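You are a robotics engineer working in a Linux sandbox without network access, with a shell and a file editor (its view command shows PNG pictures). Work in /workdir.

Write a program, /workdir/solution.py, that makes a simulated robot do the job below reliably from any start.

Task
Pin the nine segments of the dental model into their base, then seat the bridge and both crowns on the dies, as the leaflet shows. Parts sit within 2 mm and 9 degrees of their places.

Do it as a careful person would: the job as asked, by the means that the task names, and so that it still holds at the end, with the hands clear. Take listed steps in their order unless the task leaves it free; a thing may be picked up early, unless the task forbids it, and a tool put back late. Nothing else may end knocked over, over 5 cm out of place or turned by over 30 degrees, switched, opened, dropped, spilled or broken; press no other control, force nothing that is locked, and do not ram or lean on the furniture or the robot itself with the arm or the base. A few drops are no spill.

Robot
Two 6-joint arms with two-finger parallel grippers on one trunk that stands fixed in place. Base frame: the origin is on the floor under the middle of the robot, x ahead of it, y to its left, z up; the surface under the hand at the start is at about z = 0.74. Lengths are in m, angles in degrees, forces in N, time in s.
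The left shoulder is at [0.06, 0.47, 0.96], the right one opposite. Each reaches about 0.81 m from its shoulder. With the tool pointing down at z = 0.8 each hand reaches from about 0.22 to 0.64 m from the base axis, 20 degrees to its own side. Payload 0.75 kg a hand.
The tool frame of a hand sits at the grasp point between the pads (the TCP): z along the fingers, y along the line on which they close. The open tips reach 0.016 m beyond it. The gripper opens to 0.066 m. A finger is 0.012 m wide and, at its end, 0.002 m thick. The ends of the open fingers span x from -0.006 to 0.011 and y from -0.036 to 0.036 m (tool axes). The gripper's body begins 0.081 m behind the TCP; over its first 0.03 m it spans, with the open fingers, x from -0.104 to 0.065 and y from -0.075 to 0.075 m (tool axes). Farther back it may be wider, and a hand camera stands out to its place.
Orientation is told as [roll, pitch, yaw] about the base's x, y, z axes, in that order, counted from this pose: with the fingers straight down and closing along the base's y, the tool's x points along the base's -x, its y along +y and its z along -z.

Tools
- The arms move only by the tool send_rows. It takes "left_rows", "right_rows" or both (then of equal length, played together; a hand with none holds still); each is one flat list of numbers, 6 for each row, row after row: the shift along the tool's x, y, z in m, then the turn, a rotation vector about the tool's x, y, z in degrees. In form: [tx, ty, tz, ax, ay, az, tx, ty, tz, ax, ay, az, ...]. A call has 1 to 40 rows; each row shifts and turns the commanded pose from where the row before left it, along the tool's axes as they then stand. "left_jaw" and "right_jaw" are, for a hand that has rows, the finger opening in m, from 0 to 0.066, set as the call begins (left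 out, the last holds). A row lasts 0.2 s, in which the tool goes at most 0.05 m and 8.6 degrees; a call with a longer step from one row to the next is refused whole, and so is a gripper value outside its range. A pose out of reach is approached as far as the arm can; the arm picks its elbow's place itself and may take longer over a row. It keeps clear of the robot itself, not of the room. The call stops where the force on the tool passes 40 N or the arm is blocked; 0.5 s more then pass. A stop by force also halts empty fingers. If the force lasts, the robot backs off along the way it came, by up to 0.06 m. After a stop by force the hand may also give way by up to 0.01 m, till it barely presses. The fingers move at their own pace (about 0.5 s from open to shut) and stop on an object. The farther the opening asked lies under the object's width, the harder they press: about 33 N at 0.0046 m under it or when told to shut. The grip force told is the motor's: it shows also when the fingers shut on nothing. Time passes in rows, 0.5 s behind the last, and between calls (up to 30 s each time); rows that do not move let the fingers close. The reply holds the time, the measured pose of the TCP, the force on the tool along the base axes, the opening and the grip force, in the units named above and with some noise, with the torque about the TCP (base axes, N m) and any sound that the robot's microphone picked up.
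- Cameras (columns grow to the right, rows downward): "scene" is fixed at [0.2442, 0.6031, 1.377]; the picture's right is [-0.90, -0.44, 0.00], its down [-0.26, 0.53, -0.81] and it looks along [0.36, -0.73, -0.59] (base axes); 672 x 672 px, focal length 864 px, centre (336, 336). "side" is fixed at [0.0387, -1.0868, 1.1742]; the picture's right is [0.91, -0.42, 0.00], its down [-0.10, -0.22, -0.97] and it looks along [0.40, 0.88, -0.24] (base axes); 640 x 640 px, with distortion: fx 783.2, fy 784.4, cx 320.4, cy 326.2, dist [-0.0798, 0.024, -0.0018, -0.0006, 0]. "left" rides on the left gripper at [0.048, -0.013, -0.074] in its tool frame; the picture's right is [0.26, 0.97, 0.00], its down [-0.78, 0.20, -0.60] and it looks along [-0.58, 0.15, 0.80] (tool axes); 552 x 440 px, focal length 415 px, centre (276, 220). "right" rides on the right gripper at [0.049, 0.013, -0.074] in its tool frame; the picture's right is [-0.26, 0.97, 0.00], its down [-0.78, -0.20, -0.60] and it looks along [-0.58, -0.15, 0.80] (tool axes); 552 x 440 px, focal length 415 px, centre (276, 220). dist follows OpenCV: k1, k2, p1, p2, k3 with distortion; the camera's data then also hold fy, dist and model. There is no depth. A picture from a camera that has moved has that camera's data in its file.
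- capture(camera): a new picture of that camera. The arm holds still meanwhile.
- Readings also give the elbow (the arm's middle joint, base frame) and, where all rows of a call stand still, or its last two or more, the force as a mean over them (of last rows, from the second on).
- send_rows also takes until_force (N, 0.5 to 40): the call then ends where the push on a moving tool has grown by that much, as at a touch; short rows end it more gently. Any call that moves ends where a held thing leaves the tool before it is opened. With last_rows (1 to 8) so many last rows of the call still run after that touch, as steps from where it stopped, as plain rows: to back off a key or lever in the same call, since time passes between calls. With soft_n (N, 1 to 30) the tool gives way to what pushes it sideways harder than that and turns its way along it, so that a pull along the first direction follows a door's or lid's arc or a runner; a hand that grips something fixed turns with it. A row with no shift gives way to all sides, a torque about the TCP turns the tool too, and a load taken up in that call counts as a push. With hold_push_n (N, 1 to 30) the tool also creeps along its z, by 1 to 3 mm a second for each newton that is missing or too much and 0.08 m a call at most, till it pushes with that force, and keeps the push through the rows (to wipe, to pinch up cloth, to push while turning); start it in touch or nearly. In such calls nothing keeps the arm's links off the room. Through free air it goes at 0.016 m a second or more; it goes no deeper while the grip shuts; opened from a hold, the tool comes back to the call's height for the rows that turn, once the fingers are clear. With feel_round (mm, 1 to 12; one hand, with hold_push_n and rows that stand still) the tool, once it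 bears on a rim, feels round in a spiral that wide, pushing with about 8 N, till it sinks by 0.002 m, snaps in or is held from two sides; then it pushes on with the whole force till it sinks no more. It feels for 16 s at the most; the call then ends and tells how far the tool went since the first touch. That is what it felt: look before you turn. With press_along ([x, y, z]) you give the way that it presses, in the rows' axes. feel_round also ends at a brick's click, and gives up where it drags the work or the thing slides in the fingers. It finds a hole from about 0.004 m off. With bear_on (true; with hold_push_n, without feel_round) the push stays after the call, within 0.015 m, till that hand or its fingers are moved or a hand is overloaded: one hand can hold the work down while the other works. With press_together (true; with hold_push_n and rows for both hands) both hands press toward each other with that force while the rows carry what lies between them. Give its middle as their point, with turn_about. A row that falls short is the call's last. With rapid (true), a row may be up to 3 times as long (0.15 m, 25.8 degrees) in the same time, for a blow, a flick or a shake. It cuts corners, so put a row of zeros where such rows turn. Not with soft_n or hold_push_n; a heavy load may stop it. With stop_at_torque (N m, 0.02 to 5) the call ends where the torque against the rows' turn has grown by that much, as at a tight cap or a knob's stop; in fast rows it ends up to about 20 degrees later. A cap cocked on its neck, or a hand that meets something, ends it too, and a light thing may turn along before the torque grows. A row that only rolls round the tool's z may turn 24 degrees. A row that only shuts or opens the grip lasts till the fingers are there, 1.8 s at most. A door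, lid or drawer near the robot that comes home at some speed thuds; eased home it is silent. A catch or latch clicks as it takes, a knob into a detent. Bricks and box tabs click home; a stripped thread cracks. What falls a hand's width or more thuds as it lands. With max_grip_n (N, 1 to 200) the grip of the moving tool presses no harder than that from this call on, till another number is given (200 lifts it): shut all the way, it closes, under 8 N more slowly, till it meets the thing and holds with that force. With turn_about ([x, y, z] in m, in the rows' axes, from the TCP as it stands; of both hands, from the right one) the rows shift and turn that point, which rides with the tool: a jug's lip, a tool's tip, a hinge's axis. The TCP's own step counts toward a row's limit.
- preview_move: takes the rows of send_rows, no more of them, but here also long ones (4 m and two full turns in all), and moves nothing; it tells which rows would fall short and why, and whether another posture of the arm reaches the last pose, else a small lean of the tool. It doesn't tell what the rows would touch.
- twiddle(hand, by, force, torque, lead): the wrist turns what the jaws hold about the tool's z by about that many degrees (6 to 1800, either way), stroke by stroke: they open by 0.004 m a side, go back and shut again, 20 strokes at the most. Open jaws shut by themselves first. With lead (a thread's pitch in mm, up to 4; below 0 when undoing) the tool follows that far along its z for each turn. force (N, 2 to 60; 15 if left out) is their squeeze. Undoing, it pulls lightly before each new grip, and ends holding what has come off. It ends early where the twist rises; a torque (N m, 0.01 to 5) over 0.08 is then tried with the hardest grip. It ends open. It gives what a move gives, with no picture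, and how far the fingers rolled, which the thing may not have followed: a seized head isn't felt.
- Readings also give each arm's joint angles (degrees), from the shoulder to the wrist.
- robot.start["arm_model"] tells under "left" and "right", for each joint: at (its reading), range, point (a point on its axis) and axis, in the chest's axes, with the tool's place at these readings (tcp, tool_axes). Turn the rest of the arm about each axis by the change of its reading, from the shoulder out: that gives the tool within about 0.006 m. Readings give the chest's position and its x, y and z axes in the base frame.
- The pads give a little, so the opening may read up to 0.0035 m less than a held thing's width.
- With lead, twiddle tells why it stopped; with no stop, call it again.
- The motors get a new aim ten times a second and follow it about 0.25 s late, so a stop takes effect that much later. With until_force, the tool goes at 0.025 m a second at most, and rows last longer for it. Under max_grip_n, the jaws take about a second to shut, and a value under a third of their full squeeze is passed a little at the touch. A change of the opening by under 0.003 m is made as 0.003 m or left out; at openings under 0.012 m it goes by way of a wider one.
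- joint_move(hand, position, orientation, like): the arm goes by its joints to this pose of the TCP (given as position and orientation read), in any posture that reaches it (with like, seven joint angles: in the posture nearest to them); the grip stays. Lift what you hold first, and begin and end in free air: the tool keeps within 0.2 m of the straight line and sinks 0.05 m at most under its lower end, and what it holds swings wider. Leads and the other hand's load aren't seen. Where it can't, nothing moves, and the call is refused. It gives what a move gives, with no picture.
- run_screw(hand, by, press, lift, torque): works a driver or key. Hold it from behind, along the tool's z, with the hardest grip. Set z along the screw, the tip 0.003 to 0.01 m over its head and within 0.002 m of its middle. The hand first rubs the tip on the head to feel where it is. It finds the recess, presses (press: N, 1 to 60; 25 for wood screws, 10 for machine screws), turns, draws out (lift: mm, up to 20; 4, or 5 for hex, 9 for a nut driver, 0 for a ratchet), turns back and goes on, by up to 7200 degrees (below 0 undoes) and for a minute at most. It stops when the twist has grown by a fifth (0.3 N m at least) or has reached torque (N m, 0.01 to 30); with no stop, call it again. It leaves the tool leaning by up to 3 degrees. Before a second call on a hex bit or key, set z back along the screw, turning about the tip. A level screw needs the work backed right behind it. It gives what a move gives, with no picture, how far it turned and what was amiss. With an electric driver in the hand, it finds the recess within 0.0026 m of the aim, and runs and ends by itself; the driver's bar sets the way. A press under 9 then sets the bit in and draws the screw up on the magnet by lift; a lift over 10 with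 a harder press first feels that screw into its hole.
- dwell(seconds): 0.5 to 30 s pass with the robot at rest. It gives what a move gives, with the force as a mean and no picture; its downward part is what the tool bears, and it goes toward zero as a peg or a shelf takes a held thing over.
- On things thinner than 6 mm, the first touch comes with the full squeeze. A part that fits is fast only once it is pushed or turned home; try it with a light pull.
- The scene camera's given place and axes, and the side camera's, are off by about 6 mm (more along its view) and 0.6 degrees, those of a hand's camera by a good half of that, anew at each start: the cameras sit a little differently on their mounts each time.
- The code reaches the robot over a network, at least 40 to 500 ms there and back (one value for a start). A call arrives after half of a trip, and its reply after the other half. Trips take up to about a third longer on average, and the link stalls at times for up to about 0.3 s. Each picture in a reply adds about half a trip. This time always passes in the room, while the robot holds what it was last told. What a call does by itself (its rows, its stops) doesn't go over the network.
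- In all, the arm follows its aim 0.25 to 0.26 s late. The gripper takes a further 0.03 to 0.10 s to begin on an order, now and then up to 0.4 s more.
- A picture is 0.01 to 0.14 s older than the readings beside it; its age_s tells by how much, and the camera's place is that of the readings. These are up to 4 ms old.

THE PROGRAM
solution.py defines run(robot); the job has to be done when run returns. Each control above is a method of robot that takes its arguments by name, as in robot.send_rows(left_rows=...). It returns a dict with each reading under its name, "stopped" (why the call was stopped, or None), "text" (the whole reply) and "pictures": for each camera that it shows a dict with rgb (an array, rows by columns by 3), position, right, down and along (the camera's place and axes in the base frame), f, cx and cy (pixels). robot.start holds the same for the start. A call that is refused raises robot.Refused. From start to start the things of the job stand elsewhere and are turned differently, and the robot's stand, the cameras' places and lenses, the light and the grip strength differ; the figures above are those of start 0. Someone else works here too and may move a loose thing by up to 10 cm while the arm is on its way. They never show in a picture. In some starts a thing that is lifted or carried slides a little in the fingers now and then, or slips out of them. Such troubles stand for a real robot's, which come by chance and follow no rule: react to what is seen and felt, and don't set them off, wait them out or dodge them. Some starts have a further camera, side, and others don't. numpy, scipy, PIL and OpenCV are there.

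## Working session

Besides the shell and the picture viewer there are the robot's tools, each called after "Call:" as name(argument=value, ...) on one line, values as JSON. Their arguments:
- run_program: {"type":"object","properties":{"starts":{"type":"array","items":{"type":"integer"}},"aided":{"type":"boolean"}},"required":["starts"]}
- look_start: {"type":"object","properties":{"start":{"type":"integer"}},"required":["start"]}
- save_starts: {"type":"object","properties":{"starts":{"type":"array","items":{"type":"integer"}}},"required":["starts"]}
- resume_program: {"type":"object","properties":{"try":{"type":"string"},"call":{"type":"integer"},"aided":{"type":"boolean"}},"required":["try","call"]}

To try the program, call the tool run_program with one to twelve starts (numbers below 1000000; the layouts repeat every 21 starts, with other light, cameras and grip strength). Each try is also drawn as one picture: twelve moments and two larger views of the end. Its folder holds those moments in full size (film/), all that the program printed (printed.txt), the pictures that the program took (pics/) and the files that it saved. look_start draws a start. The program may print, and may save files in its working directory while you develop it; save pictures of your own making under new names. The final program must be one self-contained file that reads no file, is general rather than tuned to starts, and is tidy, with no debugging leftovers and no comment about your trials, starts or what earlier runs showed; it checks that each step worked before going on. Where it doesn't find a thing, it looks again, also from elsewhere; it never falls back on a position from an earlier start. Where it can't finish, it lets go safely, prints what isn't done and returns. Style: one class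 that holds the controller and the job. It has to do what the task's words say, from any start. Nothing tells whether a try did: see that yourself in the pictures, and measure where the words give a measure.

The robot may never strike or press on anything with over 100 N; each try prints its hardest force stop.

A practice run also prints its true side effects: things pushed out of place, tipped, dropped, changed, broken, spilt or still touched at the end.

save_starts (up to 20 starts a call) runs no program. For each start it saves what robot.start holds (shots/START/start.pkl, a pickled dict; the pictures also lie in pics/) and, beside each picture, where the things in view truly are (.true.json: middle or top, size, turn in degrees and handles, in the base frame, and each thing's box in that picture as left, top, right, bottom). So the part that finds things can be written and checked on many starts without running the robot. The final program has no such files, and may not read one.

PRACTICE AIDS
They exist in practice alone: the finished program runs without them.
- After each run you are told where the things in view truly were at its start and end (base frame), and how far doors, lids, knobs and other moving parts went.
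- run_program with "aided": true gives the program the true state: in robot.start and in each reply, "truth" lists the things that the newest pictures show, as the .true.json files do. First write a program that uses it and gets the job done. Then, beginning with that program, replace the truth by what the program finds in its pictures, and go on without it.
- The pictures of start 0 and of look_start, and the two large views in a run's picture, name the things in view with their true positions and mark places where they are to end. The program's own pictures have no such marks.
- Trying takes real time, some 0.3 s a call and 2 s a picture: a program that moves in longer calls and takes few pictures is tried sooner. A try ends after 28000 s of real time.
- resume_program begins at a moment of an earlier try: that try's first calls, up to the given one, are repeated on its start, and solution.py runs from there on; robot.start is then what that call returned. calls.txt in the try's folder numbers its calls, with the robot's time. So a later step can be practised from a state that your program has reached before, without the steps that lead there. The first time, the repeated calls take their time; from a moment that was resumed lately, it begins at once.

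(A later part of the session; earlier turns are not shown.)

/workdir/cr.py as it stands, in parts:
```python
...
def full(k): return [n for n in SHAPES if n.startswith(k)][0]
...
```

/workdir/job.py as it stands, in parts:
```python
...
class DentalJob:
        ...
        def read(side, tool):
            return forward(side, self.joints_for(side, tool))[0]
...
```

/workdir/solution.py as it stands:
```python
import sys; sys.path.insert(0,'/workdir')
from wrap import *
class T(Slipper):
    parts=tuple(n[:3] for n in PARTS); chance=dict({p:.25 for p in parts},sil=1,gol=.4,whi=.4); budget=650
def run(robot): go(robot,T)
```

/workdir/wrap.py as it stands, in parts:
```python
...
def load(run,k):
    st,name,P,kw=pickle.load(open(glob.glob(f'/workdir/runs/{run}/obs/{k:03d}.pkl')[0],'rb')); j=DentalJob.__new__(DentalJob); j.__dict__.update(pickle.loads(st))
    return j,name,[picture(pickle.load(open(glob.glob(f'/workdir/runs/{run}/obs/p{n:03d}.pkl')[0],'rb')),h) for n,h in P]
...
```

```bash
cd /workdir && grep -n "^    def \|^def \|^class " job.py | awk -F'[ (]+' '{printf "%s%s ", $1, ($2=="def"?$3:$2)} END{print ""}' | fold -w 200
```

```text
23:defpose 29:defrotation_of 33:defvector_of 37:defat 42:defraised 46:definverse 50:defput 54:defstep 59:defgap 65:defadjoint 71:defaimed 76:defunit 80:defspread 95:defshoulder 99:defbearing 104:defne
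arer_hand 108:defunhandiness 113:defforward 126:defreach_left 131:defwithin_reach 137:defsolve_arm 153:deftrail_terms 160:deftool_from 164:defread_joints 185:defbox 189:defrings 196:defslab 205:defmod
el 229:defentry 237:defcovers 242:defclearance 294:defsegment 317:defstump 321:defstump_place 325:defmouth 329:defcrown 337:defbridge 392:deffingers 396:defwhole_hand 400:defcloud 404:defoverlap 415:d
efloosened 420:defrelease_height 426:defpinch 443:defrests 457:defsettle 469:defrest_of 474:defskimming 479:defholding_poses 491:defunsteadiness 502:defgrips 517:defsteepness 523:deftaker_for 537:defc
amera_pose 542:defproject 547:defrays_through 551:defcolours_at 556:deffine_detail 563:defin_view 567:defcast 582:defagreement 593:defface_looks 603:defbridge_faces 616:deffind_edges 648:classTrouble 
652:classDentalJob: 655:__init__ 677:assume 683:loosen 686:assume_lying 691:slacken 702:world 707:twists 715:relative_twists 718:hand_over 725:snapshot 728:restore 734:opening 737:held_by 740:things 7
46:obstacles 754:bench_map 765:capture 779:outline 820:search 852:shown 863:weigh_edges 883:observe 901:best_fit 917:follow 928:hangs_on 939:stump_shows 946:screens 952:read_cusps 974:likely_places 10
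06:spot 1021:oddness 1041:gloss 1052:try_places 1065:match_bridge 1083:note 1096:joints_for 1103:lead 1109:learn_trail 1124:order 1134:set_jaws 1137:shut 1141:command_joints 1158:swing 1164:move 1178:
turn_joints 1183:rates 1187:way_up 1197:stroke 1203:lift 1208:apart 1218:route 1234:travel 1251:lowest 1258:looking_at 1264:strain 1278:reaching 1282:choices 1291:whim 1295:crowding 1303:open_width 13
06:has_room 1309:plan_grip 1322:setters 1331:takers 1335:prospects 1347:plan_lay 1375:plan_pick 1396:plan_tow 1419:plan_meeting 1434:plan_turn 1462:plan_view 1489:lookout 1494:find 1503:calibrate 1511
:prepare 1525:sees 1533:look_at_part 1537:stands_there 1549:look_down 1558:lies_there 1596:near_spots 1608:odd_spots 1629:locate 1647:turn_support 1667:close_on 1702:tow 1717:take 1736:grasp 1764:pass
_over 1777:grip_on 1781:carry_on 1795:lay_down 1806:seat_of 1811:look_at_seat 1825:misturn 1829:away 1833:tool_over_seat 1837:feet_errors 1842:slant 1847:aim 1871:enter 1883:sink 1903:watch 1909:set_d
own 1934:shows_cusps 1938:is_seated 1956:press 1970:gets_home 1979:recover 2003:fit 2030:withdraw 2038:run 2056:defrun 
```

```bash
cd /workdir && cp job.py tmp/job_071.py && grep -v "^ *print('   " job.py > solution.py && python3 -c "import solution" && awk 'length>120' solution.py | wc -l; grep -n "print(" solution.py; python3 -m pyflakes solution.py 2>&1 | head; grep -c "Error\|Traceback" runs/071_*/full.txt; grep -h "left the tool" runs/0[3-6]*/full.txt runs/06[19]*/printed.txt 2>/dev/null | wc -l; sed -n '1520,1830p' job.py
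```

```text
0
2007:                print(f'Trying again: {trouble}.')
2029:            print(f'Giving up: {trouble}.')
2034:                print(f'The {hand} hand is not clear: {trouble}.')
2036:        print('Not done: ' + ', '.join(missing) + '.' if missing else 'All twelve parts are seated.')
python3.13: No module named pyflakes
runs/071_start153/full.txt:0
runs/071_start154/full.txt:0
runs/071_start155/full.txt:1
runs/071_start156/full.txt:0
runs/071_start157/full.txt:0
runs/071_start158/full.txt:0
36
                self.observe('base', self.capture(hand))
            for name, support in SUPPORTS.items():
                if name != 'base' and support.hand == hand:
                    self.find(name)

    def sees(self, name):
        """Measures a part, and what it stands on, with the working hand's camera; tells whether it is there."""
        picture, parent = self.capture(self.hand), self.parent[name]
        if parent not in SUPPORTS:
            return self.follow(name, [picture]) > 0
        return (self.follow(parent, [picture]) > 0 and self.shown([name], [picture]) > .7 * PARTS[name].least_share
                and not (parent == 'base' and any(self.stump_shows(die, picture) for die in PARTS[name].dies)))

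    def look_at_part(self, name):
        if not self.sees(name):
            raise Trouble(f'the {name} is not where it was')

    def stands_there(self, name):
        """Takes a near look at a standing part, if possible from where it will be taken; tells whether it is there."""
        if self.parent[name] != 'base':
            self.slacken(self.parent[name], 2.5)
        plan, target = self.plan_grip(name), put(self.world(name), 10 * UP)
        self.hand = plan.hand
        azimuths = [np.degrees(np.arctan2(*(self.world(name) @ plan.grip.tool)[1::-1, 2]))] if plan.grip else []
        azimuths.append(bearing(self.hand, target))
        tools = [self.looking_at(self.hand, target, azimuth, 12, 190) for azimuth in azimuths]
        self.travel(self.hand, next((tool for tool in tools if self.strain(self.hand, [tool]) < np.inf), tools[-1]), 60)
        return self.sees(name)

    def look_down(self, name, place, other_eye=None):
        """A picture of a part in a place from above; None where the working hand can't get one."""
        try:
            view = self.plan_view(self.hand, name, place, (-20, -5), other_eye)
        except Trouble:
            return None
        self.travel(self.hand, view, 66)
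        return self.capture(self.hand)

    def lies_there(self, name, spot, radius, last):
        """Looks at a spot from two sides and tells whether a part lies near it. Tries all its rests and yaws."""
        self.hand = nearer_hand(spot)
        self.assume_lying(name, at(*spot - 5 * UP) @ rests(name)[0], 30, 30)
        picture = self.look_down(name, self.world(name))
        if not picture:
            return False
        points, numbers = self.bench_map(spot[:2] - 80, spot[:2] + 80)
        odd = cv2.GaussianBlur(np.nan_to_num(self.oddness(name, picture, points, numbers)).clip(0), (0, 0), 3)
        distances = np.linalg.norm(points - spot, axis=2)
        spot = points.reshape(-1, 3)[np.argmax(odd * (distances < radius) - 1e-6 * distances)]
        kinds = {round(rest[2, 2]): rest for rest in rests(name)}.values() if name in CROWNS else rests(name)
        places = [at(*spot - 5 * UP, yaw) @ rest for rest in kinds for yaw in range(0, 360, 24)]
        merits, places = self.try_places(name, picture, places, 4, 9)
        if merits.max() < 0:
            return False
        if name == BRIDGE:
            spot[:2] = put(places[merits.argmax()], SHAPES[name].middle)[:2]
            merits, places = self.match_bridge(
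                picture, [at(*spot - 5 * UP, yaw) @ rest for rest in kinds for yaw in range(0, 360, 8)])
        elif name not in self.lifted:
            # What someone has only pushed aside is likely to stand as it did.
            merits += [10 * (np.linalg.norm(gap(last, place)[3:]) < .3) for place in places]
        by_rest = np.sort(merits.reshape(len(kinds), -1))
        best = np.flatnonzero(merits >= np.repeat(by_rest[:, -by_rest.shape[1] // 8], by_rest.shape[1]))
        picture = self.look_down(name, places[merits.argmax()], self.world(picture.camera)[:3, 3]) or picture
        more_merits, places = (self.match_bridge(picture, places[best]) if name == BRIDGE
                               else self.try_places(name, picture, places[best], 3, 3))
        merits = merits[best] + more_merits
        place = places[merits.argmax()]
        if name in CROWNS:
            # Till its cusps are seen, a crown that doesn't stand as it did is thought to lie the handiest way.
            turned = [place @ at(0, 0, 0, turn) for turn in range(0, 360, 30)]
            place = (pose(last[:3, :3], place[:3, 3]) if min(place[2, 2], last[2, 2]) > .9
                     else min(turned, key=lambda each: self.plan_grip(name, each).cost))
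        self.assume_lying(name, place, 1.5, 2)
        return merits.max() > 0 and self.follow(name, [picture]) > (0 if PARTS[name].dies else .6)

    def near_spots(self, name):
        """Looks all round its slot for a part that stands free, and may have been pushed aside."""
        part = PARTS[name]
        slot = self.world(part.support) @ part.slot
        points = self.bench_map(slot[:2, 3] - 108, slot[:2, 3] + 109)[0][::6, ::6].reshape(-1, 3)
        places = [pose(slot[:3, :3], point - 5 * UP) for point in points if np.linalg.norm(point - slot[:3, 3]) < 110]
        for turn in (-20, 40):
            azimuth = bearing(part.hand, slot[:3, 3]) + turn
            self.travel(part.hand, self.looking_at(part.hand, slot[:3, 3], azimuth, -11, 260, low=0), 66)
            merits, fits = self.try_places(name, self.capture(part.hand), places, 4, 4)
            yield put(fits[merits.argmax()], 5 * UP)

    def odd_spots(self, name):
        """Looks all over the bench for what may be a lost part. Pictures of parts on the leaflet show at other spots
        from each lookout, so most lookouts have to agree."""
        points, numbers = self.bench_map((NEAR_EDGE, -620), (740, 560))
        views = []
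        for hand in SIDE:
            for number in (*range(1, len(LOOKOUTS)), 0):
                self.travel(hand, self.lookout(hand, number), 66)
                views.append(self.oddness(name, self.capture(hand), points, numbers))
        count = np.isfinite(views).sum(0)
        distances = np.min([np.linalg.norm((points - shoulder(hand))[..., :2], axis=2) for hand in SIDE], 0)
        by_leaflet = (points[..., 0] > FAR_EDGE + 45) & (np.abs(points[..., 1]) < 350)
        odd = np.take_along_axis(np.sort(views, 0), count[None] // 3, 0)[0]
        odd = np.pad(np.where((distances < ARM_SPAN) & (count > 1) & ~by_leaflet, odd, 0)[6:-6, 6:-6], 6)
        for _ in range(5):
            spot = points.reshape(-1, 3)[odd.argmax()]
            print('   odd', spot, odd.max())
            if odd.max() > .02:
                yield spot
            odd[np.linalg.norm(points - spot, axis=2) < 40] = 0

    def locate(self, name):
        """Finds a part and takes a near look at it: where it was last, in its slot, in its seat, or lying about."""
        part, last = PARTS[name], self.world(name)
        middle = put(last, part.shape.middle)
        if self.stands_there(name) if self.parent[name] else self.lies_there(name, middle, 50, last):
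            return
        for support, place in ((part.support, part.slot), ('base', part.seat)):
            self.assume(name, support, place, IN_SLOT)
            if support != 'base':
                self.find(support)
            if self.stands_there(name):
                return
        spots = chain(self.near_spots(name) if part.dies else (), self.odd_spots(name))
        if not any(self.lies_there(name, spot, 8 if part.dies else 30, last) for spot in spots):
            self.assume(name, part.support, part.slot, IN_SLOT)
            self.mishaps += 3
            raise Trouble(f'the {name} is nowhere to be seen')

    def turn_support(self, name):
        """Takes a support across its width and slides it to a handier place."""
        hand, start = SUPPORTS[name].hand, self.world(name)
        place, handle = self.plan_turn(name)
        self.travel(hand, raised(start @ handle, 45), 66)
        if not self.follow(name, [self.capture(hand)]):
            raise Trouble(f'the {name} is not where it was')
        start = self.world(name)
        for height in (20, 5, 0):
            self.move(hand, raised(start @ handle, height), learn=True)
        self.turn_joints(hand, np.zeros(6))
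        self.shut(hand, FIRM)
        if abs(self.opening(hand) - SUPPORT_WIDTH) < 5:
            self.turned.add(name)
            self.assume(name, None, place, spread((4, 4, .5), (.1, .1, 3)))
            for share in (.25, .5, .75, 1):
                self.move(hand, start @ step(gap(start, place) * share) @ handle)
        self.set_jaws(hand, 66)
        self.lift(hand, 45)

    def close_on(self, name, grip):
        """Brings the open fingers to a part and shuts them on it."""
        hand, opening, meeting = self.hand, self.open_width(name, grip), self.parent[name] in SIDE
        up = self.world(name)[:3, 2] if meeting else UP

        def over(height):
            return at(*height * up) @ self.world(name) @ grip.tool
        self.travel(hand, over(16), opening, meeting)
        self.look_at_part(name)
        way = self.way_up(hand, over(0), put(over(0), NIB), 7 * up)
        self.stroke(hand, over(4), way)
        self.look_at_part(name)
        extra, allowance = 0., np.zeros(3)
        for count in range(7):
            for _ in range(5):
                if self.stroke(hand, at(*allowance) @ over(extra), way) < .75:
                    break
            self.turn_joints(hand, np.zeros(6))
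            self.look_at_part(name)
            miss = put(self.world(hand), NIB) - put(over(extra), NIB)
            print('   grip miss', miss)
            # A loose part gives way to the fingers, so it forgives more.
            errors = np.abs([np.linalg.norm(miss) / 1.3, miss @ up / .7, miss @ over(0)[:3, 1] / .9])
            if errors.max() < 1 + count / 2 * (self.parent[name] is None):
                self.shut(hand, GENTLE)
                print('   width', self.opening(hand), grip.width, 0)
                if EMPTY < self.opening(hand) < grip.width + .9:
                    return
                # Jaws that stay too wide have caught something under the hold.
                extra += .5 * (self.opening(hand) > EMPTY)
                self.set_jaws(hand, opening)
                self.slacken(name, 2)
            allowance = np.clip(allowance - .5 * miss, -1, 1)
        raise Trouble(f'the fingers get no hold on the {name}')

    def tow(self, name):
        """Draws a loose part over the bench."""
        if self.parent[name]:
            raise Trouble(f'there is no way to hold the {name}')
        self.hand, grip, way = self.plan_tow(name)
        print('   tow', way, grip.width)
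        self.close_on(name, grip)
        self.lifted.add(name)
        place, tool = self.world(name), self.world(self.hand)
        for share in np.linspace(0, 1, 4):
            self.assume_lying(name, at(*way * share) @ place, 15, 30)
            self.move(self.hand, at(*way * share + 4 * UP) @ tool)
        self.set_jaws(self.hand, self.open_width(name, grip))
        self.lift(self.hand, 45)

    def take(self, name):
        """Picks a part up that has just been looked at, or first draws it to where that can be done."""
        support = self.parent[name]
        if name in CROWNS:
            self.read_cusps(name, self.capture(self.hand))
        plan = self.plan_grip(name) if support == PARTS[name].support else self.plan_pick(name)
        print('   cost', plan.cost)
        if plan.cost > AWKWARD and support == PARTS[name].support and support not in self.turned:
            self.turn_support(support)
            self.locate(name)
            plan = self.plan_grip(name)
        if plan.grip is None and support == PARTS[name].support:
            plan = self.plan_pick(name)
        if plan.grip is None:
            self.tow(name)
            return
        print('   plan', plan.hand, plan.cost, rest_of(name, self.world(name)), plan.grip.width, *[[np.degrees(np.arctan2(T[1, 2], T[0, 2])).round(), np.degrees(np.arccos(-T[2, 2]) * -np.sign(T[2, 0])).round()] for T in (self.world(name) @ plan.grip.tool, self.seat_of(name) @ plan.grip.tool)])
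        self.grasp(name, plan.hand, plan.grip)

    def grasp(self, name, hand, grip):
        """Shuts a hand on a part and lifts it off what carries it; if that is the other hand, it lets go."""
        self.hand, carrier, part = hand, self.parent[name], PARTS[name]
        self.close_on(name, grip)
        self.lifted.add(name)
        self.hand_over(name, hand)
        self.loosen(name, spread(.6, .3))
        self.slacken(name, 3)
        start = self.world(hand)
        if carrier in SIDE:
            self.set_jaws(carrier, self.opening(carrier) + 12)
            self.move(hand, self.world(name) @ at(0, 0, 25) @ inverse(self.local[name]))
            self.swing(carrier, self.world(carrier) @ at(0, 0, -80))
        else:
            self.lift(hand, 30)
        self.shut(hand, FIRM)
        picture = self.capture(hand)
        if carrier == part.support and part.pins and self.hangs_on(name, picture):
            for height in (10, 1):
                self.move(hand, raised(start, height))
            self.assume(name, carrier, part.slot, IN_SLOT)
            self.slacken(carrier, 10)
            raise Trouble(f'the {name} sticks in its stand')
        if self.opening(hand) < EMPTY or not self.follow(name, [picture]):
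            raise Trouble(f'the {name} is not in the hand')
        if name in CROWNS:
            self.read_cusps(name, picture)

    def pass_over(self, name, taker):
        """Holds a part out for the other hand to take."""
        hand, other = self.hand, OTHER[self.hand]
        place = self.plan_meeting(name, {hand: inverse(self.local[name]), other: taker.tool})
        print('   meet', place[:3, 3], [np.degrees(self.joints_for(h, place @ T)).round() for h, T in ((hand, inverse(self.local[name])), (other, taker.tool))])
        self.travel(other, place @ at(0, 0, 20) @ taker.tool @ at(0, 0, -80), self.open_width(name, taker))
        self.travel(hand, place @ inverse(self.local[name]) @ at(0, 0, -60))
        self.travel(hand, place @ inverse(self.local[name]), meeting=True)
        self.shut(hand, GENTLE)
        if not self.follow(name, [self.capture(other), self.capture(hand)]):
            raise Trouble(f'the {name} is not in the hand')
        self.grasp(name, other, taker)

    def grip_on(self, name):
        """The grip in which a part is held."""
        return SimpleNamespace(cost=0., tool=inverse(self.local[name]), width=self.opening(self.hand) + PAD_GIVE)

    def carry_on(self, name, stuck):
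        """Does the best next thing with a held part: sets it, passes it to the other hand, or lays it down."""
        grip, points, seat = self.grip_on(name), self.obstacles(name), self.seat_of(name)
        setting = steepness(grip) + self.reaching(self.hand, grip, seat) + self.crowding(name, grip, points)
        takers = self.takers(name, OTHER[self.hand], points) if setting > AWKWARD else []
        passing, taker = taker_for(name, grip, takers)
        print('   carry', setting, passing)
        if stuck or min(setting, passing) > 1.5 * HOPELESS:
            self.lay_down(name)
        elif passing + PASSING < setting:
            self.pass_over(name, taker)
        else:
            self.set_down(name)

    def lay_down(self, name):
        """Lets a held part go just over the bench."""
        hand, plan = self.hand, self.plan_lay(name, [(self.hand, self.grip_on(name))])
        print('   lay', plan.cost, rest_of(name, plan.rest), put(plan.rest, SHAPES[name].middle), np.degrees(np.arccos(-plan.tool[2, 2]) * -np.sign(plan.tool[2, 0])))
        self.travel(hand, raised(plan.tool, 20))
        for height in (8, 0):
            self.move(hand, raised(plan.tool, height), learn=True)
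        self.assume_lying(name, plan.rest, 10, 20)
        self.set_jaws(hand, plan.grip.width + 14)
        self.lift(hand, 45)

    def seat_of(self, name):
        """Where a part is to end; crowns follow their dies, which have some play."""
        shifts = [put(self.world(die), stump(die)) - put(self.seat_of(die), stump(die)) for die in PARTS[name].dies]
        return at(*np.mean(shifts or [np.zeros(3)], 0)) @ self.world('base') @ PARTS[name].seat

    def look_at_seat(self, name, degrees):
        """Measures a part and the base with both cameras. Returns the part's twist from its seat."""
        pictures = [self.capture(hand) for hand in (self.hand, OTHER[self.hand])]
        self.slacken(name, degrees)
        for picture in pictures[::-1]:
            self.observe('base', picture)
        if not self.follow(name, pictures):
            raise Trouble(f'the {name} is not to be seen at its seat')
        if name in CROWNS:
            self.read_cusps(name, pictures[0])
        twist = gap(self.seat_of(name), self.world(name))
        print('   at seat', twist[:3], np.degrees(twist[3:]))
        return twist

    def misturn(self, name):
        """By how many degrees a crown is turned from its place; other parts are lined up by their two feet."""
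        return np.degrees(gap(self.seat_of(name), self.world(name))[5]) * (name in CROWNS)

    def away(self, name):
        """The direction in which a part's seat is free."""
```

```bash
cd /workdir && sed -n '1830,2060p' job.py
```

```text
        """The direction in which a part's seat is free."""
        return self.seat_of(name)[:3, 0] * PARTS[name].free_side

    def tool_over_seat(self, name, height, aside=0.):
        """The tool pose that holds a part over its seat, so far away from the segment before it."""
        return at(*(height * UP + aside * self.away(name))) @ self.seat_of(name) @ inverse(self.local[name])

    def feet_errors(self, name):
        """How far a held part's pins or mouths are from the middles of what takes them."""
        part = PARTS[name]
        return put(self.world(name), part.feet) - put(raised(self.seat_of(name), part.depth), part.feet)

    def slant(self, name):
        """Where a held part goes for each mm that it sinks by the shoulder alone, and that joint's turn for it."""
        rate = self.rates(self.hand, put(self.world(name), PARTS[name].feet[0]))[:3, 1]
        return rate / -rate[2], -1 / rate[2]

    def aim(self, name, nudge):
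        """Strokes down to just over the seat till the part would go in by the shoulder alone; tells if it would."""
        part, hand = PARTS[name], self.hand
        mouth = put(self.seat_of(name), part.feet.mean(0) + part.depth * UP)
        way = self.way_up(hand, self.tool_over_seat(name, part.depth), mouth, STROKE * (UP + DRIFT * self.away(name)))
        margin, looked = 4., False
        for count in range(24):
            slant = self.slant(name)[0]
            tool = self.tool_over_seat(name, part.depth - .5 + margin, .15 + .6 * margin)
            error = self.stroke(hand, at(*(nudge - slant * (HOVER + .5))) @ tool, way)
            if not margin and (not looked or error > 2):
                self.look_at_seat(name, 2)
                self.order(self.robot.dwell, seconds=.5)
                looked = True
            errors = self.feet_errors(name)
            height = errors[0, 2]
            misses = np.linalg.norm((errors + slant * (height + .5) - nudge - .15 * self.away(name))[:, :2], axis=1)
            print('   aim', margin, (errors + slant * (height + .5) - nudge).ravel()[:2], misses, 'height %.1f' % height)
            centred = misses[0] < .4 + .01 * count and misses.max() < .6 + .01 * count
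            if not margin and height < 3 and centred and abs(self.misturn(name)) < 4:
                return True
            margin = min(error, 4) * (error > 1.5)
        return False

    def enter(self, name):
        """Lowers an aimed part by the shoulder alone, a path that is known exactly; tells whether it went in."""
        for _ in range(3):
            height = self.feet_errors(name)[0, 2]
            self.turn_joints(self.hand, np.eye(6)[1] * self.slant(name)[1] * (height + 2.5))
            now = self.feet_errors(name)[0, 2]
            print('   enter', self.feet_errors(name).ravel())
            if now < -1.3 or height - now < .3 and now < .2:
                break
        self.look_at_seat(name, 2)
        return self.feet_errors(name)[0, 2] < -1

    def sink(self, name):
        """Lowers an entered part as far as the fingers have room; tells whether it is deep enough to be let go."""
        part, hand = PARTS[name], self.hand
        room = release_height(self.tool_over_seat(name, 0), self.opening(hand) + PAD_GIVE, cloud(self.things(), 2))
        lowest = np.clip(room, .3 * part.depth, .5 * part.depth)
        print('   room', room)
        for _ in range(3):
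            twist = gap(self.seat_of(name), self.world(name))
            if twist[2] < lowest + 1:
                break
            held = put(self.world(hand), NIB)
            shift = put(self.tool_over_seat(name, lowest), NIB) - held
            rates = self.rates(hand, held)[:3, 1:3]
            self.turn_joints(hand, np.r_[0, np.linalg.lstsq(rates, shift, rcond=None)[0], 0, 0, 0])
            if twist[2] - self.look_at_seat(name, 2)[2] < .4:
                break
        twist = gap(self.seat_of(name), self.world(name))
        straight = np.degrees(np.linalg.norm(twist[3:])) < 10 and abs(self.misturn(name)) < 6
        return straight and twist[2] < .68 * part.depth

    def watch(self, name, tool):
        """Brings the free hand to where it sees a part's seat past the other; tells whether that had to make way."""
        eye = put(tool, self.local[self.hand + ' camera'][:3, 3])
        view = self.plan_view(OTHER[self.hand], name, raised(self.seat_of(name), 2), (5, 18, 30), eye, tool)
        return self.travel(OTHER[self.hand], view, 66)

    def set_down(self, name):
        """Puts a held part into its seat and lets it go."""
        part, hand = PARTS[name], self.hand
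        low, high = self.tool_over_seat(name, 2), self.tool_over_seat(name, part.depth + 22, 5)
        self.watch(name, low)
        for _ in range(3):
            if not (self.travel(hand, high) and self.watch(name, low)):
                break
        for attempt in range(8):
            self.look_at_seat(name, 3)
            nudge = .4 * (attempt > 1) * np.array([np.cos(2.4 * attempt), np.sin(2.4 * attempt), 0])
            if self.aim(name, nudge) and self.enter(name) and self.sink(name):
                break
            height = gap(self.seat_of(name), self.world(name))[2]
            if height < part.depth - 2:
                self.move(hand, raised(self.world(hand), part.depth + 2 - height))
            self.move(hand, at(*(18 * UP + 4 * self.away(name))) @ self.world(hand))
        else:
            raise Trouble(f'the {name} does not go in')
        print('   free', gap(self.seat_of(name), self.world(name))[2])
        self.hand_over(name, 'base')
        self.set_jaws(hand, loosened(self.opening(hand) + PAD_GIVE))
        self.lift(hand, 30)
        self.set_jaws(hand, 40)

    def shows_cusps(self, name, picture):
        """Reads the cusps of a crown that is on its die; tells whether they are plain to see."""
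        return picture and self.observe('base', picture) and self.read_cusps(name, picture)

    def is_seated(self, name):
        """Has the watching hand look where a part that was let go over its seat has come to rest."""
        part, last = PARTS[name], self.local[name]
        home, pictures = part.seat @ at(0, 0, 0, self.misturn(name)), [self.capture(OTHER[self.hand])]
        self.assume(name, 'base', home, spread(3, 5))
        self.observe('base', *pictures)
        guesses = [(home, spread((.4, .4, .6), 1.5)), (last, spread((1, 1, 3), 4 * part.give)),
                   (last, spread(3, 12 * part.give))]
        limits = dict(least=.25, enough=.6, handicap=.25) if part.dies else dict(handicap=.07)
        if (not self.best_fit(name, pictures, lambda guess: self.assume(name, 'base', *guess), guesses, **limits)
                or any(self.stump_shows(die, *pictures) for die in part.dies)):
            raise Trouble(f'the {name} is not to be seen at its seat')
        if name in CROWNS and not self.shows_cusps(name, self.capture(self.hand)):
            self.shows_cusps(name, self.look_down(name, self.world(name)))
        twist = gap(self.seat_of(name), self.world(name))
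        print('   SEATED', name, twist[:3], np.degrees(twist[3:]))
        return np.linalg.norm([*twist[:2], max(twist[2], 0)]) < 1.6 and np.degrees(np.linalg.norm(twist[3:])) < 7.5

    def press(self, name):
        """Pushes a part that stands proud home with the shut fingers."""
        hand, corners = self.hand, PARTS[name].shape.points
        top = corners[corners[:, 2] > corners[:, 2].max() - 1.5]
        top = top[np.linalg.norm(top - top.mean(0), axis=1).argmin()] if np.ptp(top[:, 0]) > 12 else top.mean(0)
        touch, home = (pose(aimed(bearing(hand, place[:3, 3]), 35), put(place, top)) @ at(*-NIB)
                       for place in (self.world(name), self.seat_of(name)))
        self.watch(name, home)
        self.travel(hand, raised(touch, 15), 0)
        for tool in (raised(touch, 9), raised(touch, 4), raised(home, -2)):
            self.move(hand, tool)
        self.lift(hand, 35)
        self.set_jaws(hand, 40)

    def gets_home(self, name):
        """Tells whether a part at its seat is home, if need be after a push."""
        if self.is_seated(name):
            return True
        if np.hypot(*gap(self.seat_of(name), self.world(name))[:2]) > 2.5 or abs(self.misturn(name)) > 6:
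            return False
        self.press(name)
        return self.is_seated(name)

    def recover(self, name, afresh):
        """Gets the hands clear after a step that did not work, and finds out whether one still holds the part.
        To start afresh both go back to their own sides, in whichever order the robot allows."""
        part, holder = PARTS[name], self.parent[name]
        if holder in SIDE and self.opening(holder) < EMPTY:
            self.assume(name, part.support, part.slot, IN_SLOT)
        meeting = np.linalg.norm((self.world('left') - self.world('right'))[:3, 3]) < MEETING
        for hand in sorted(SIDE, key=self.held_by) if meeting else [self.hand]:
            if not self.held_by(hand):
                self.set_jaws(hand, min(loosened(self.opening(hand) + PAD_GIVE), 66))
            if meeting:
                self.swing(hand, self.world(hand) @ at(0, 0, -45))
            elif self.lowest(hand, self.world(hand)) < CRUISE - 5:
                self.lift(hand, 30)
        for hand in (OTHER[self.hand], self.hand, OTHER[self.hand]) if afresh else ():
            with suppress(Trouble):
                self.travel(hand, self.lookout(hand))
        if self.parent[name] in SIDE:
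            self.hand, held = holder, self.local[name]
            turned = [at(*NIB) @ step(np.radians([0, 0, 0, 0, turn, 0])) @ at(*-NIB) @ held
                      for turn in (0, -20, 20, -40, 40, -60, 60)]
            self.best_fit(name, [self.capture(holder)], lambda place: self.assume(name, holder, place, spread(2, 8)),
                          turned, least=.55, handicap=.03)

    def fit(self, name):
        """Brings a part into its seat, going on from wherever a step that did not work has left it."""
        self.mishaps, upsets = 0, 0
        for _ in range(16):
            try:
                if upsets:
                    self.recover(name, afresh=upsets > 1)
                if self.parent[name] not in SIDE:
                    self.locate(name)
                    if self.parent[name] == 'base':
                        self.watch(name, self.world(self.hand))
                        if self.gets_home(name):
                            return
                    upsets = 0
                    self.take(name)
                if self.parent[name] in SIDE:
                    self.carry_on(name, stuck=upsets > (1 if PARTS[name].dies else 2))
                if self.parent[name] == 'base' and self.gets_home(name):
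                    return
                upsets = 0
            except Trouble as trouble:
                print(f'Trying again: {trouble}.')
                self.mishaps, upsets = self.mishaps + 1, upsets + 1
                if self.mishaps > 8:
                    break
        raise Trouble(f'the {name} could not be fitted')

    def withdraw(self, hand):
        """Lays down what a hand still holds, and takes the hand clear."""
        self.hand = hand
        for name in self.held_by(hand):
            if self.opening(hand) > EMPTY:
                self.lay_down(name)
        self.travel(hand, self.lookout(hand), 66)

    def run(self):
        try:
            self.prepare()
            for name in PARTS:
                self.fit(name)
                self.assume(name, 'base', PARTS[name].seat, IN_SEAT)
                self.done.add(name)
        except Trouble as trouble:
            print(f'Giving up: {trouble}.')
        for hand in SIDE:
            try:
                self.withdraw(hand)
            except Trouble as trouble:
                print(f'The {hand} hand is not clear: {trouble}.')
        missing = [name for name in PARTS if name not in self.done]
        print('Not done: ' + ', '.join(missing) + '.' if missing else 'All twelve parts are seated.')


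def run(robot):
    DentalJob(robot).run()
```

```bash
cd /workdir && cat > tmp/slips.py <<'E'
import glob,pickle,numpy as np,os,re
for d in sorted(glob.glob('runs/0*')):
    f=d+'/full.txt'
    if os.path.exists(f) and os.path.exists(d+'/calls.pkl'):
        t=open(f).read()
        if 'left the tool' not in t or '## dropped' in t: continue
        L=pickle.load(open(d+'/calls.pkl','rb'))
        for i,(n,k,kw,r) in enumerate(L):
            if r.get('stopped') and 'left the tool' in str(r['stopped']):
                h=kw.get('hand') or ('left' if 'left_rows' in kw else 'right')
                part=[l.split()[1] for l in t.split('\n') if l.startswith('== ') and int(l.split()[3])<=n][-1]
                print(d[5:],n,k,part,h,(np.array(r[h+'_position'])*1e3).round(), r[h+'_grip_width'])
E
python3 tmp/slips.py; grep -H "left the tool" runs/06[19]*/printed.txt | cut -c1-120
```

```text
022_start2 195 joint_move purple right [532. -63. 823.] 0.0
034_start6 343 joint_move premolar right [396. -96. 867.] 0.0
040_start14 633 joint_move green left [436.  73. 869.] 0.0
040_start17 590 joint_move green left [550. -10. 839.] 0.0
040_start9 775 joint_move silver right [ 592. -247.  784.] 0.0
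042_start22 258 joint_move canine left [514. -15. 822.] 0.0
044_start14 1183 joint_move green right [ 340. -423.  852.] 0.0
056_start114 648 joint_move green left [484.  62. 814.] 0.0
063_start131 254 joint_move green left [446.  98. 816.] 0.0
063_start137 267 joint_move green left [538. 138. 857.] 0.0
runs/061_start1006/printed.txt:Trying again: a move was stopped (stopped (right hand): the held thing left the tool; the
runs/069_start1016/printed.txt:Trying again: a move was stopped (stopped in row 1 (right hand): the held thing left the 
runs/069_start1016/printed.txt:Trying again: a move was stopped (stopped (right hand): the held thing left the tool; the
runs/069_start1019/printed.txt:Trying again: a move was stopped (stopped (left hand): the held thing left the tool; the 
```

```bash
cd /workdir && cat > tmp/unused.py <<'E'
import ast,re,collections
src=open('solution.py').read(); t=ast.parse(src)
names=collections.Counter(re.findall(r'[A-Za-z_]\w*',re.sub(r'""".*?"""|#.*','',src,flags=re.S if 0 else 0)))
defs=set()
for n in ast.walk(t):
    if isinstance(n,(ast.FunctionDef,ast.ClassDef)): defs.add(n.name)
    if isinstance(n,(ast.Import,ast.ImportFrom)): defs|={a.asname or a.name for a in n.names}
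for n in t.body:
    if isinstance(n,ast.Assign):
        defs|={x.id for tg in n.targets for x in ast.walk(tg) if isinstance(x,ast.Name)}
print('unused globals',[d for d in defs if names[d]<2])
for f in ast.walk(t):
    if isinstance(f,ast.FunctionDef):
        st={x.id for x in ast.walk(f) if isinstance(x,ast.Name) and isinstance(x.ctx,ast.Store)}|{a.arg for a in f.args.args}
        ld={x.id for x in ast.walk(f) if isinstance(x,ast.Name) and isinstance(x.ctx,ast.Load)}
        u=st-ld-{'_','self'}
        if u: print(f.name,u)
E
python3 tmp/unused.py; sed -n 1,22p solution.py; grep -n -i "open(\|pickle\|truth\|start [0-9]\|run [0-9]\|trial\|earlier" solution.py; grep -n "#" solution.py | cut -c1-150 | head -80
```

```text
unused globals ['__init__']
prospects {'options'}
"""Pins the nine segments of a dental model into their base, then seats the bridge and the crowns.

Lengths are in mm and poses are 4 x 4 matrices. One Kalman filter holds the poses of all things together with
the errors of the arms; it is fed by fitting the outlines of solid models to the hand cameras' pictures. While
one hand sets a part, the other watches it from the side.
"""
from contextlib import suppress
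from functools import lru_cache
from itertools import chain, product
from types import SimpleNamespace

import cv2
import numpy as np
from scipy.spatial import ConvexHull
from scipy.spatial.transform import Rotation

# ---------------------------------------------------------------------------------------------------- geometry

UP = np.array([0., 0., 1.])
DOWN = np.diag([-1., 1., -1.])


17:# ---------------------------------------------------------------------------------------------------- geometry
85:# -------------------------------------------------------------------------------------------------------- arms
176:# ------------------------------------------------------------------------------------------------ solid models
178:# What sets a colour off from the pale bench, as weights of red, green and blue and of a change either way (gloss).
248:# A segment's x runs along the arch, its y toward the tongue, and z = 0 is its sole. Its gum is a profile swept
249:# through (x, y, turn) stations; teeth are (x, y, half length, half width, height, turn); a die has
250:# (x, y, stump radius, collar radius); the first pin is the thick one.
349:# The parts in the leaflet's order.
366:# What carries the parts: its model, the height of its top, the hand that looks for it, how it may be turned, and
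367:# the weights of red, green and blue by which it stands out.
378:# The hand in tool axes; a finger's y counts from its pad. With the tool leaning, NIB is the fingers' lowest spot.
388:# Plans are weighed by costs: one that is awkward, one that is hopeless, and that of passing a part from hand to hand.
535:# ---------------------------------------------------------------------------------------------------- pictures
587:# The polished bridge looks like what it mirrors. A row for each kind of its faces (mouth, cusps, flat top, one that
588:# mirrors the bench, one that mirrors the room) weighs a pixel as such, and its being busy, dark, odd and bright.
621:    # Ratios of colours hold in light and shade alike.
624:    # A glossy thing has glints within, so its outermost edge counts.
635:# ----------------------------------------------------------------------------------------------------- the job
642:# Where the right hand looks from afar (x, y, azimuth); the left one does the like on its side.
675:    # ------------------------------------------------------------------------------------ where things are
763:    # ---------------------------------------------------------------------------------------------- seeing
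767:        # The camera's place differs a little from the readings; a large difference means that a joint has slipped.
783:        # What lies well beyond the things is only background.
874:            # Blur and tint may swell or shift an outline as a whole, which tells nothing of its pose.
1011:            # The place was taken from this picture, so it shares the camera's error.
1079:    # ---------------------------------------------------------------------------------------------- moving
1254:    # -------------------------------------------------------------------------------------------- planning
1364:                # A rest from which the seat can't be reached is still the better the more upright it is.
1485:    # --------------------------------------------------------------------------------------------- the work
1577:            # What someone has only pushed aside is likely to stand as it did.
1587:            # Till its cusps are seen, a crown that doesn't stand as it did is thought to lie the handiest way.
1684:            # A loose part gives way to the fingers, so it forgives more.
1690:                # Jaws that stay too wide have caught something under the hold.
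```

```bash
cd /workdir && grep -n -A12 "def prospects" job.py && cmp <(grep -v "^ *print('   " job.py) solution.py && echo same
```

```text
1335:    def prospects(self, name, points):
1336-        """For each rest of a part (cost, hand, grip) of the best ways to get it from there into its seat."""
1337-        found = [[] for _ in rests(name)]
1338-        for hand in SIDE:
1339-            takers = self.takers(name, OTHER[hand], points)
1340-            for options, rest in zip(found, (rest_of(name, place) for place in rests(name))):
1341-                firmest = sorted(grips(name, rest), key=lambda grip: grip.cost)[:60:3]
1342-                passes = [(grip.cost + taker_for(name, grip, takers)[0] + PASSING, grip) for grip in firmest]
1343-                options += [(cost, hand, grip) for cost, grip in self.setters(name, hand, rest, points, 6) + passes
1344-                            if cost < HOPELESS]
1345-        return found
1346-
1347-    def plan_lay(self, name, holds):
same
```

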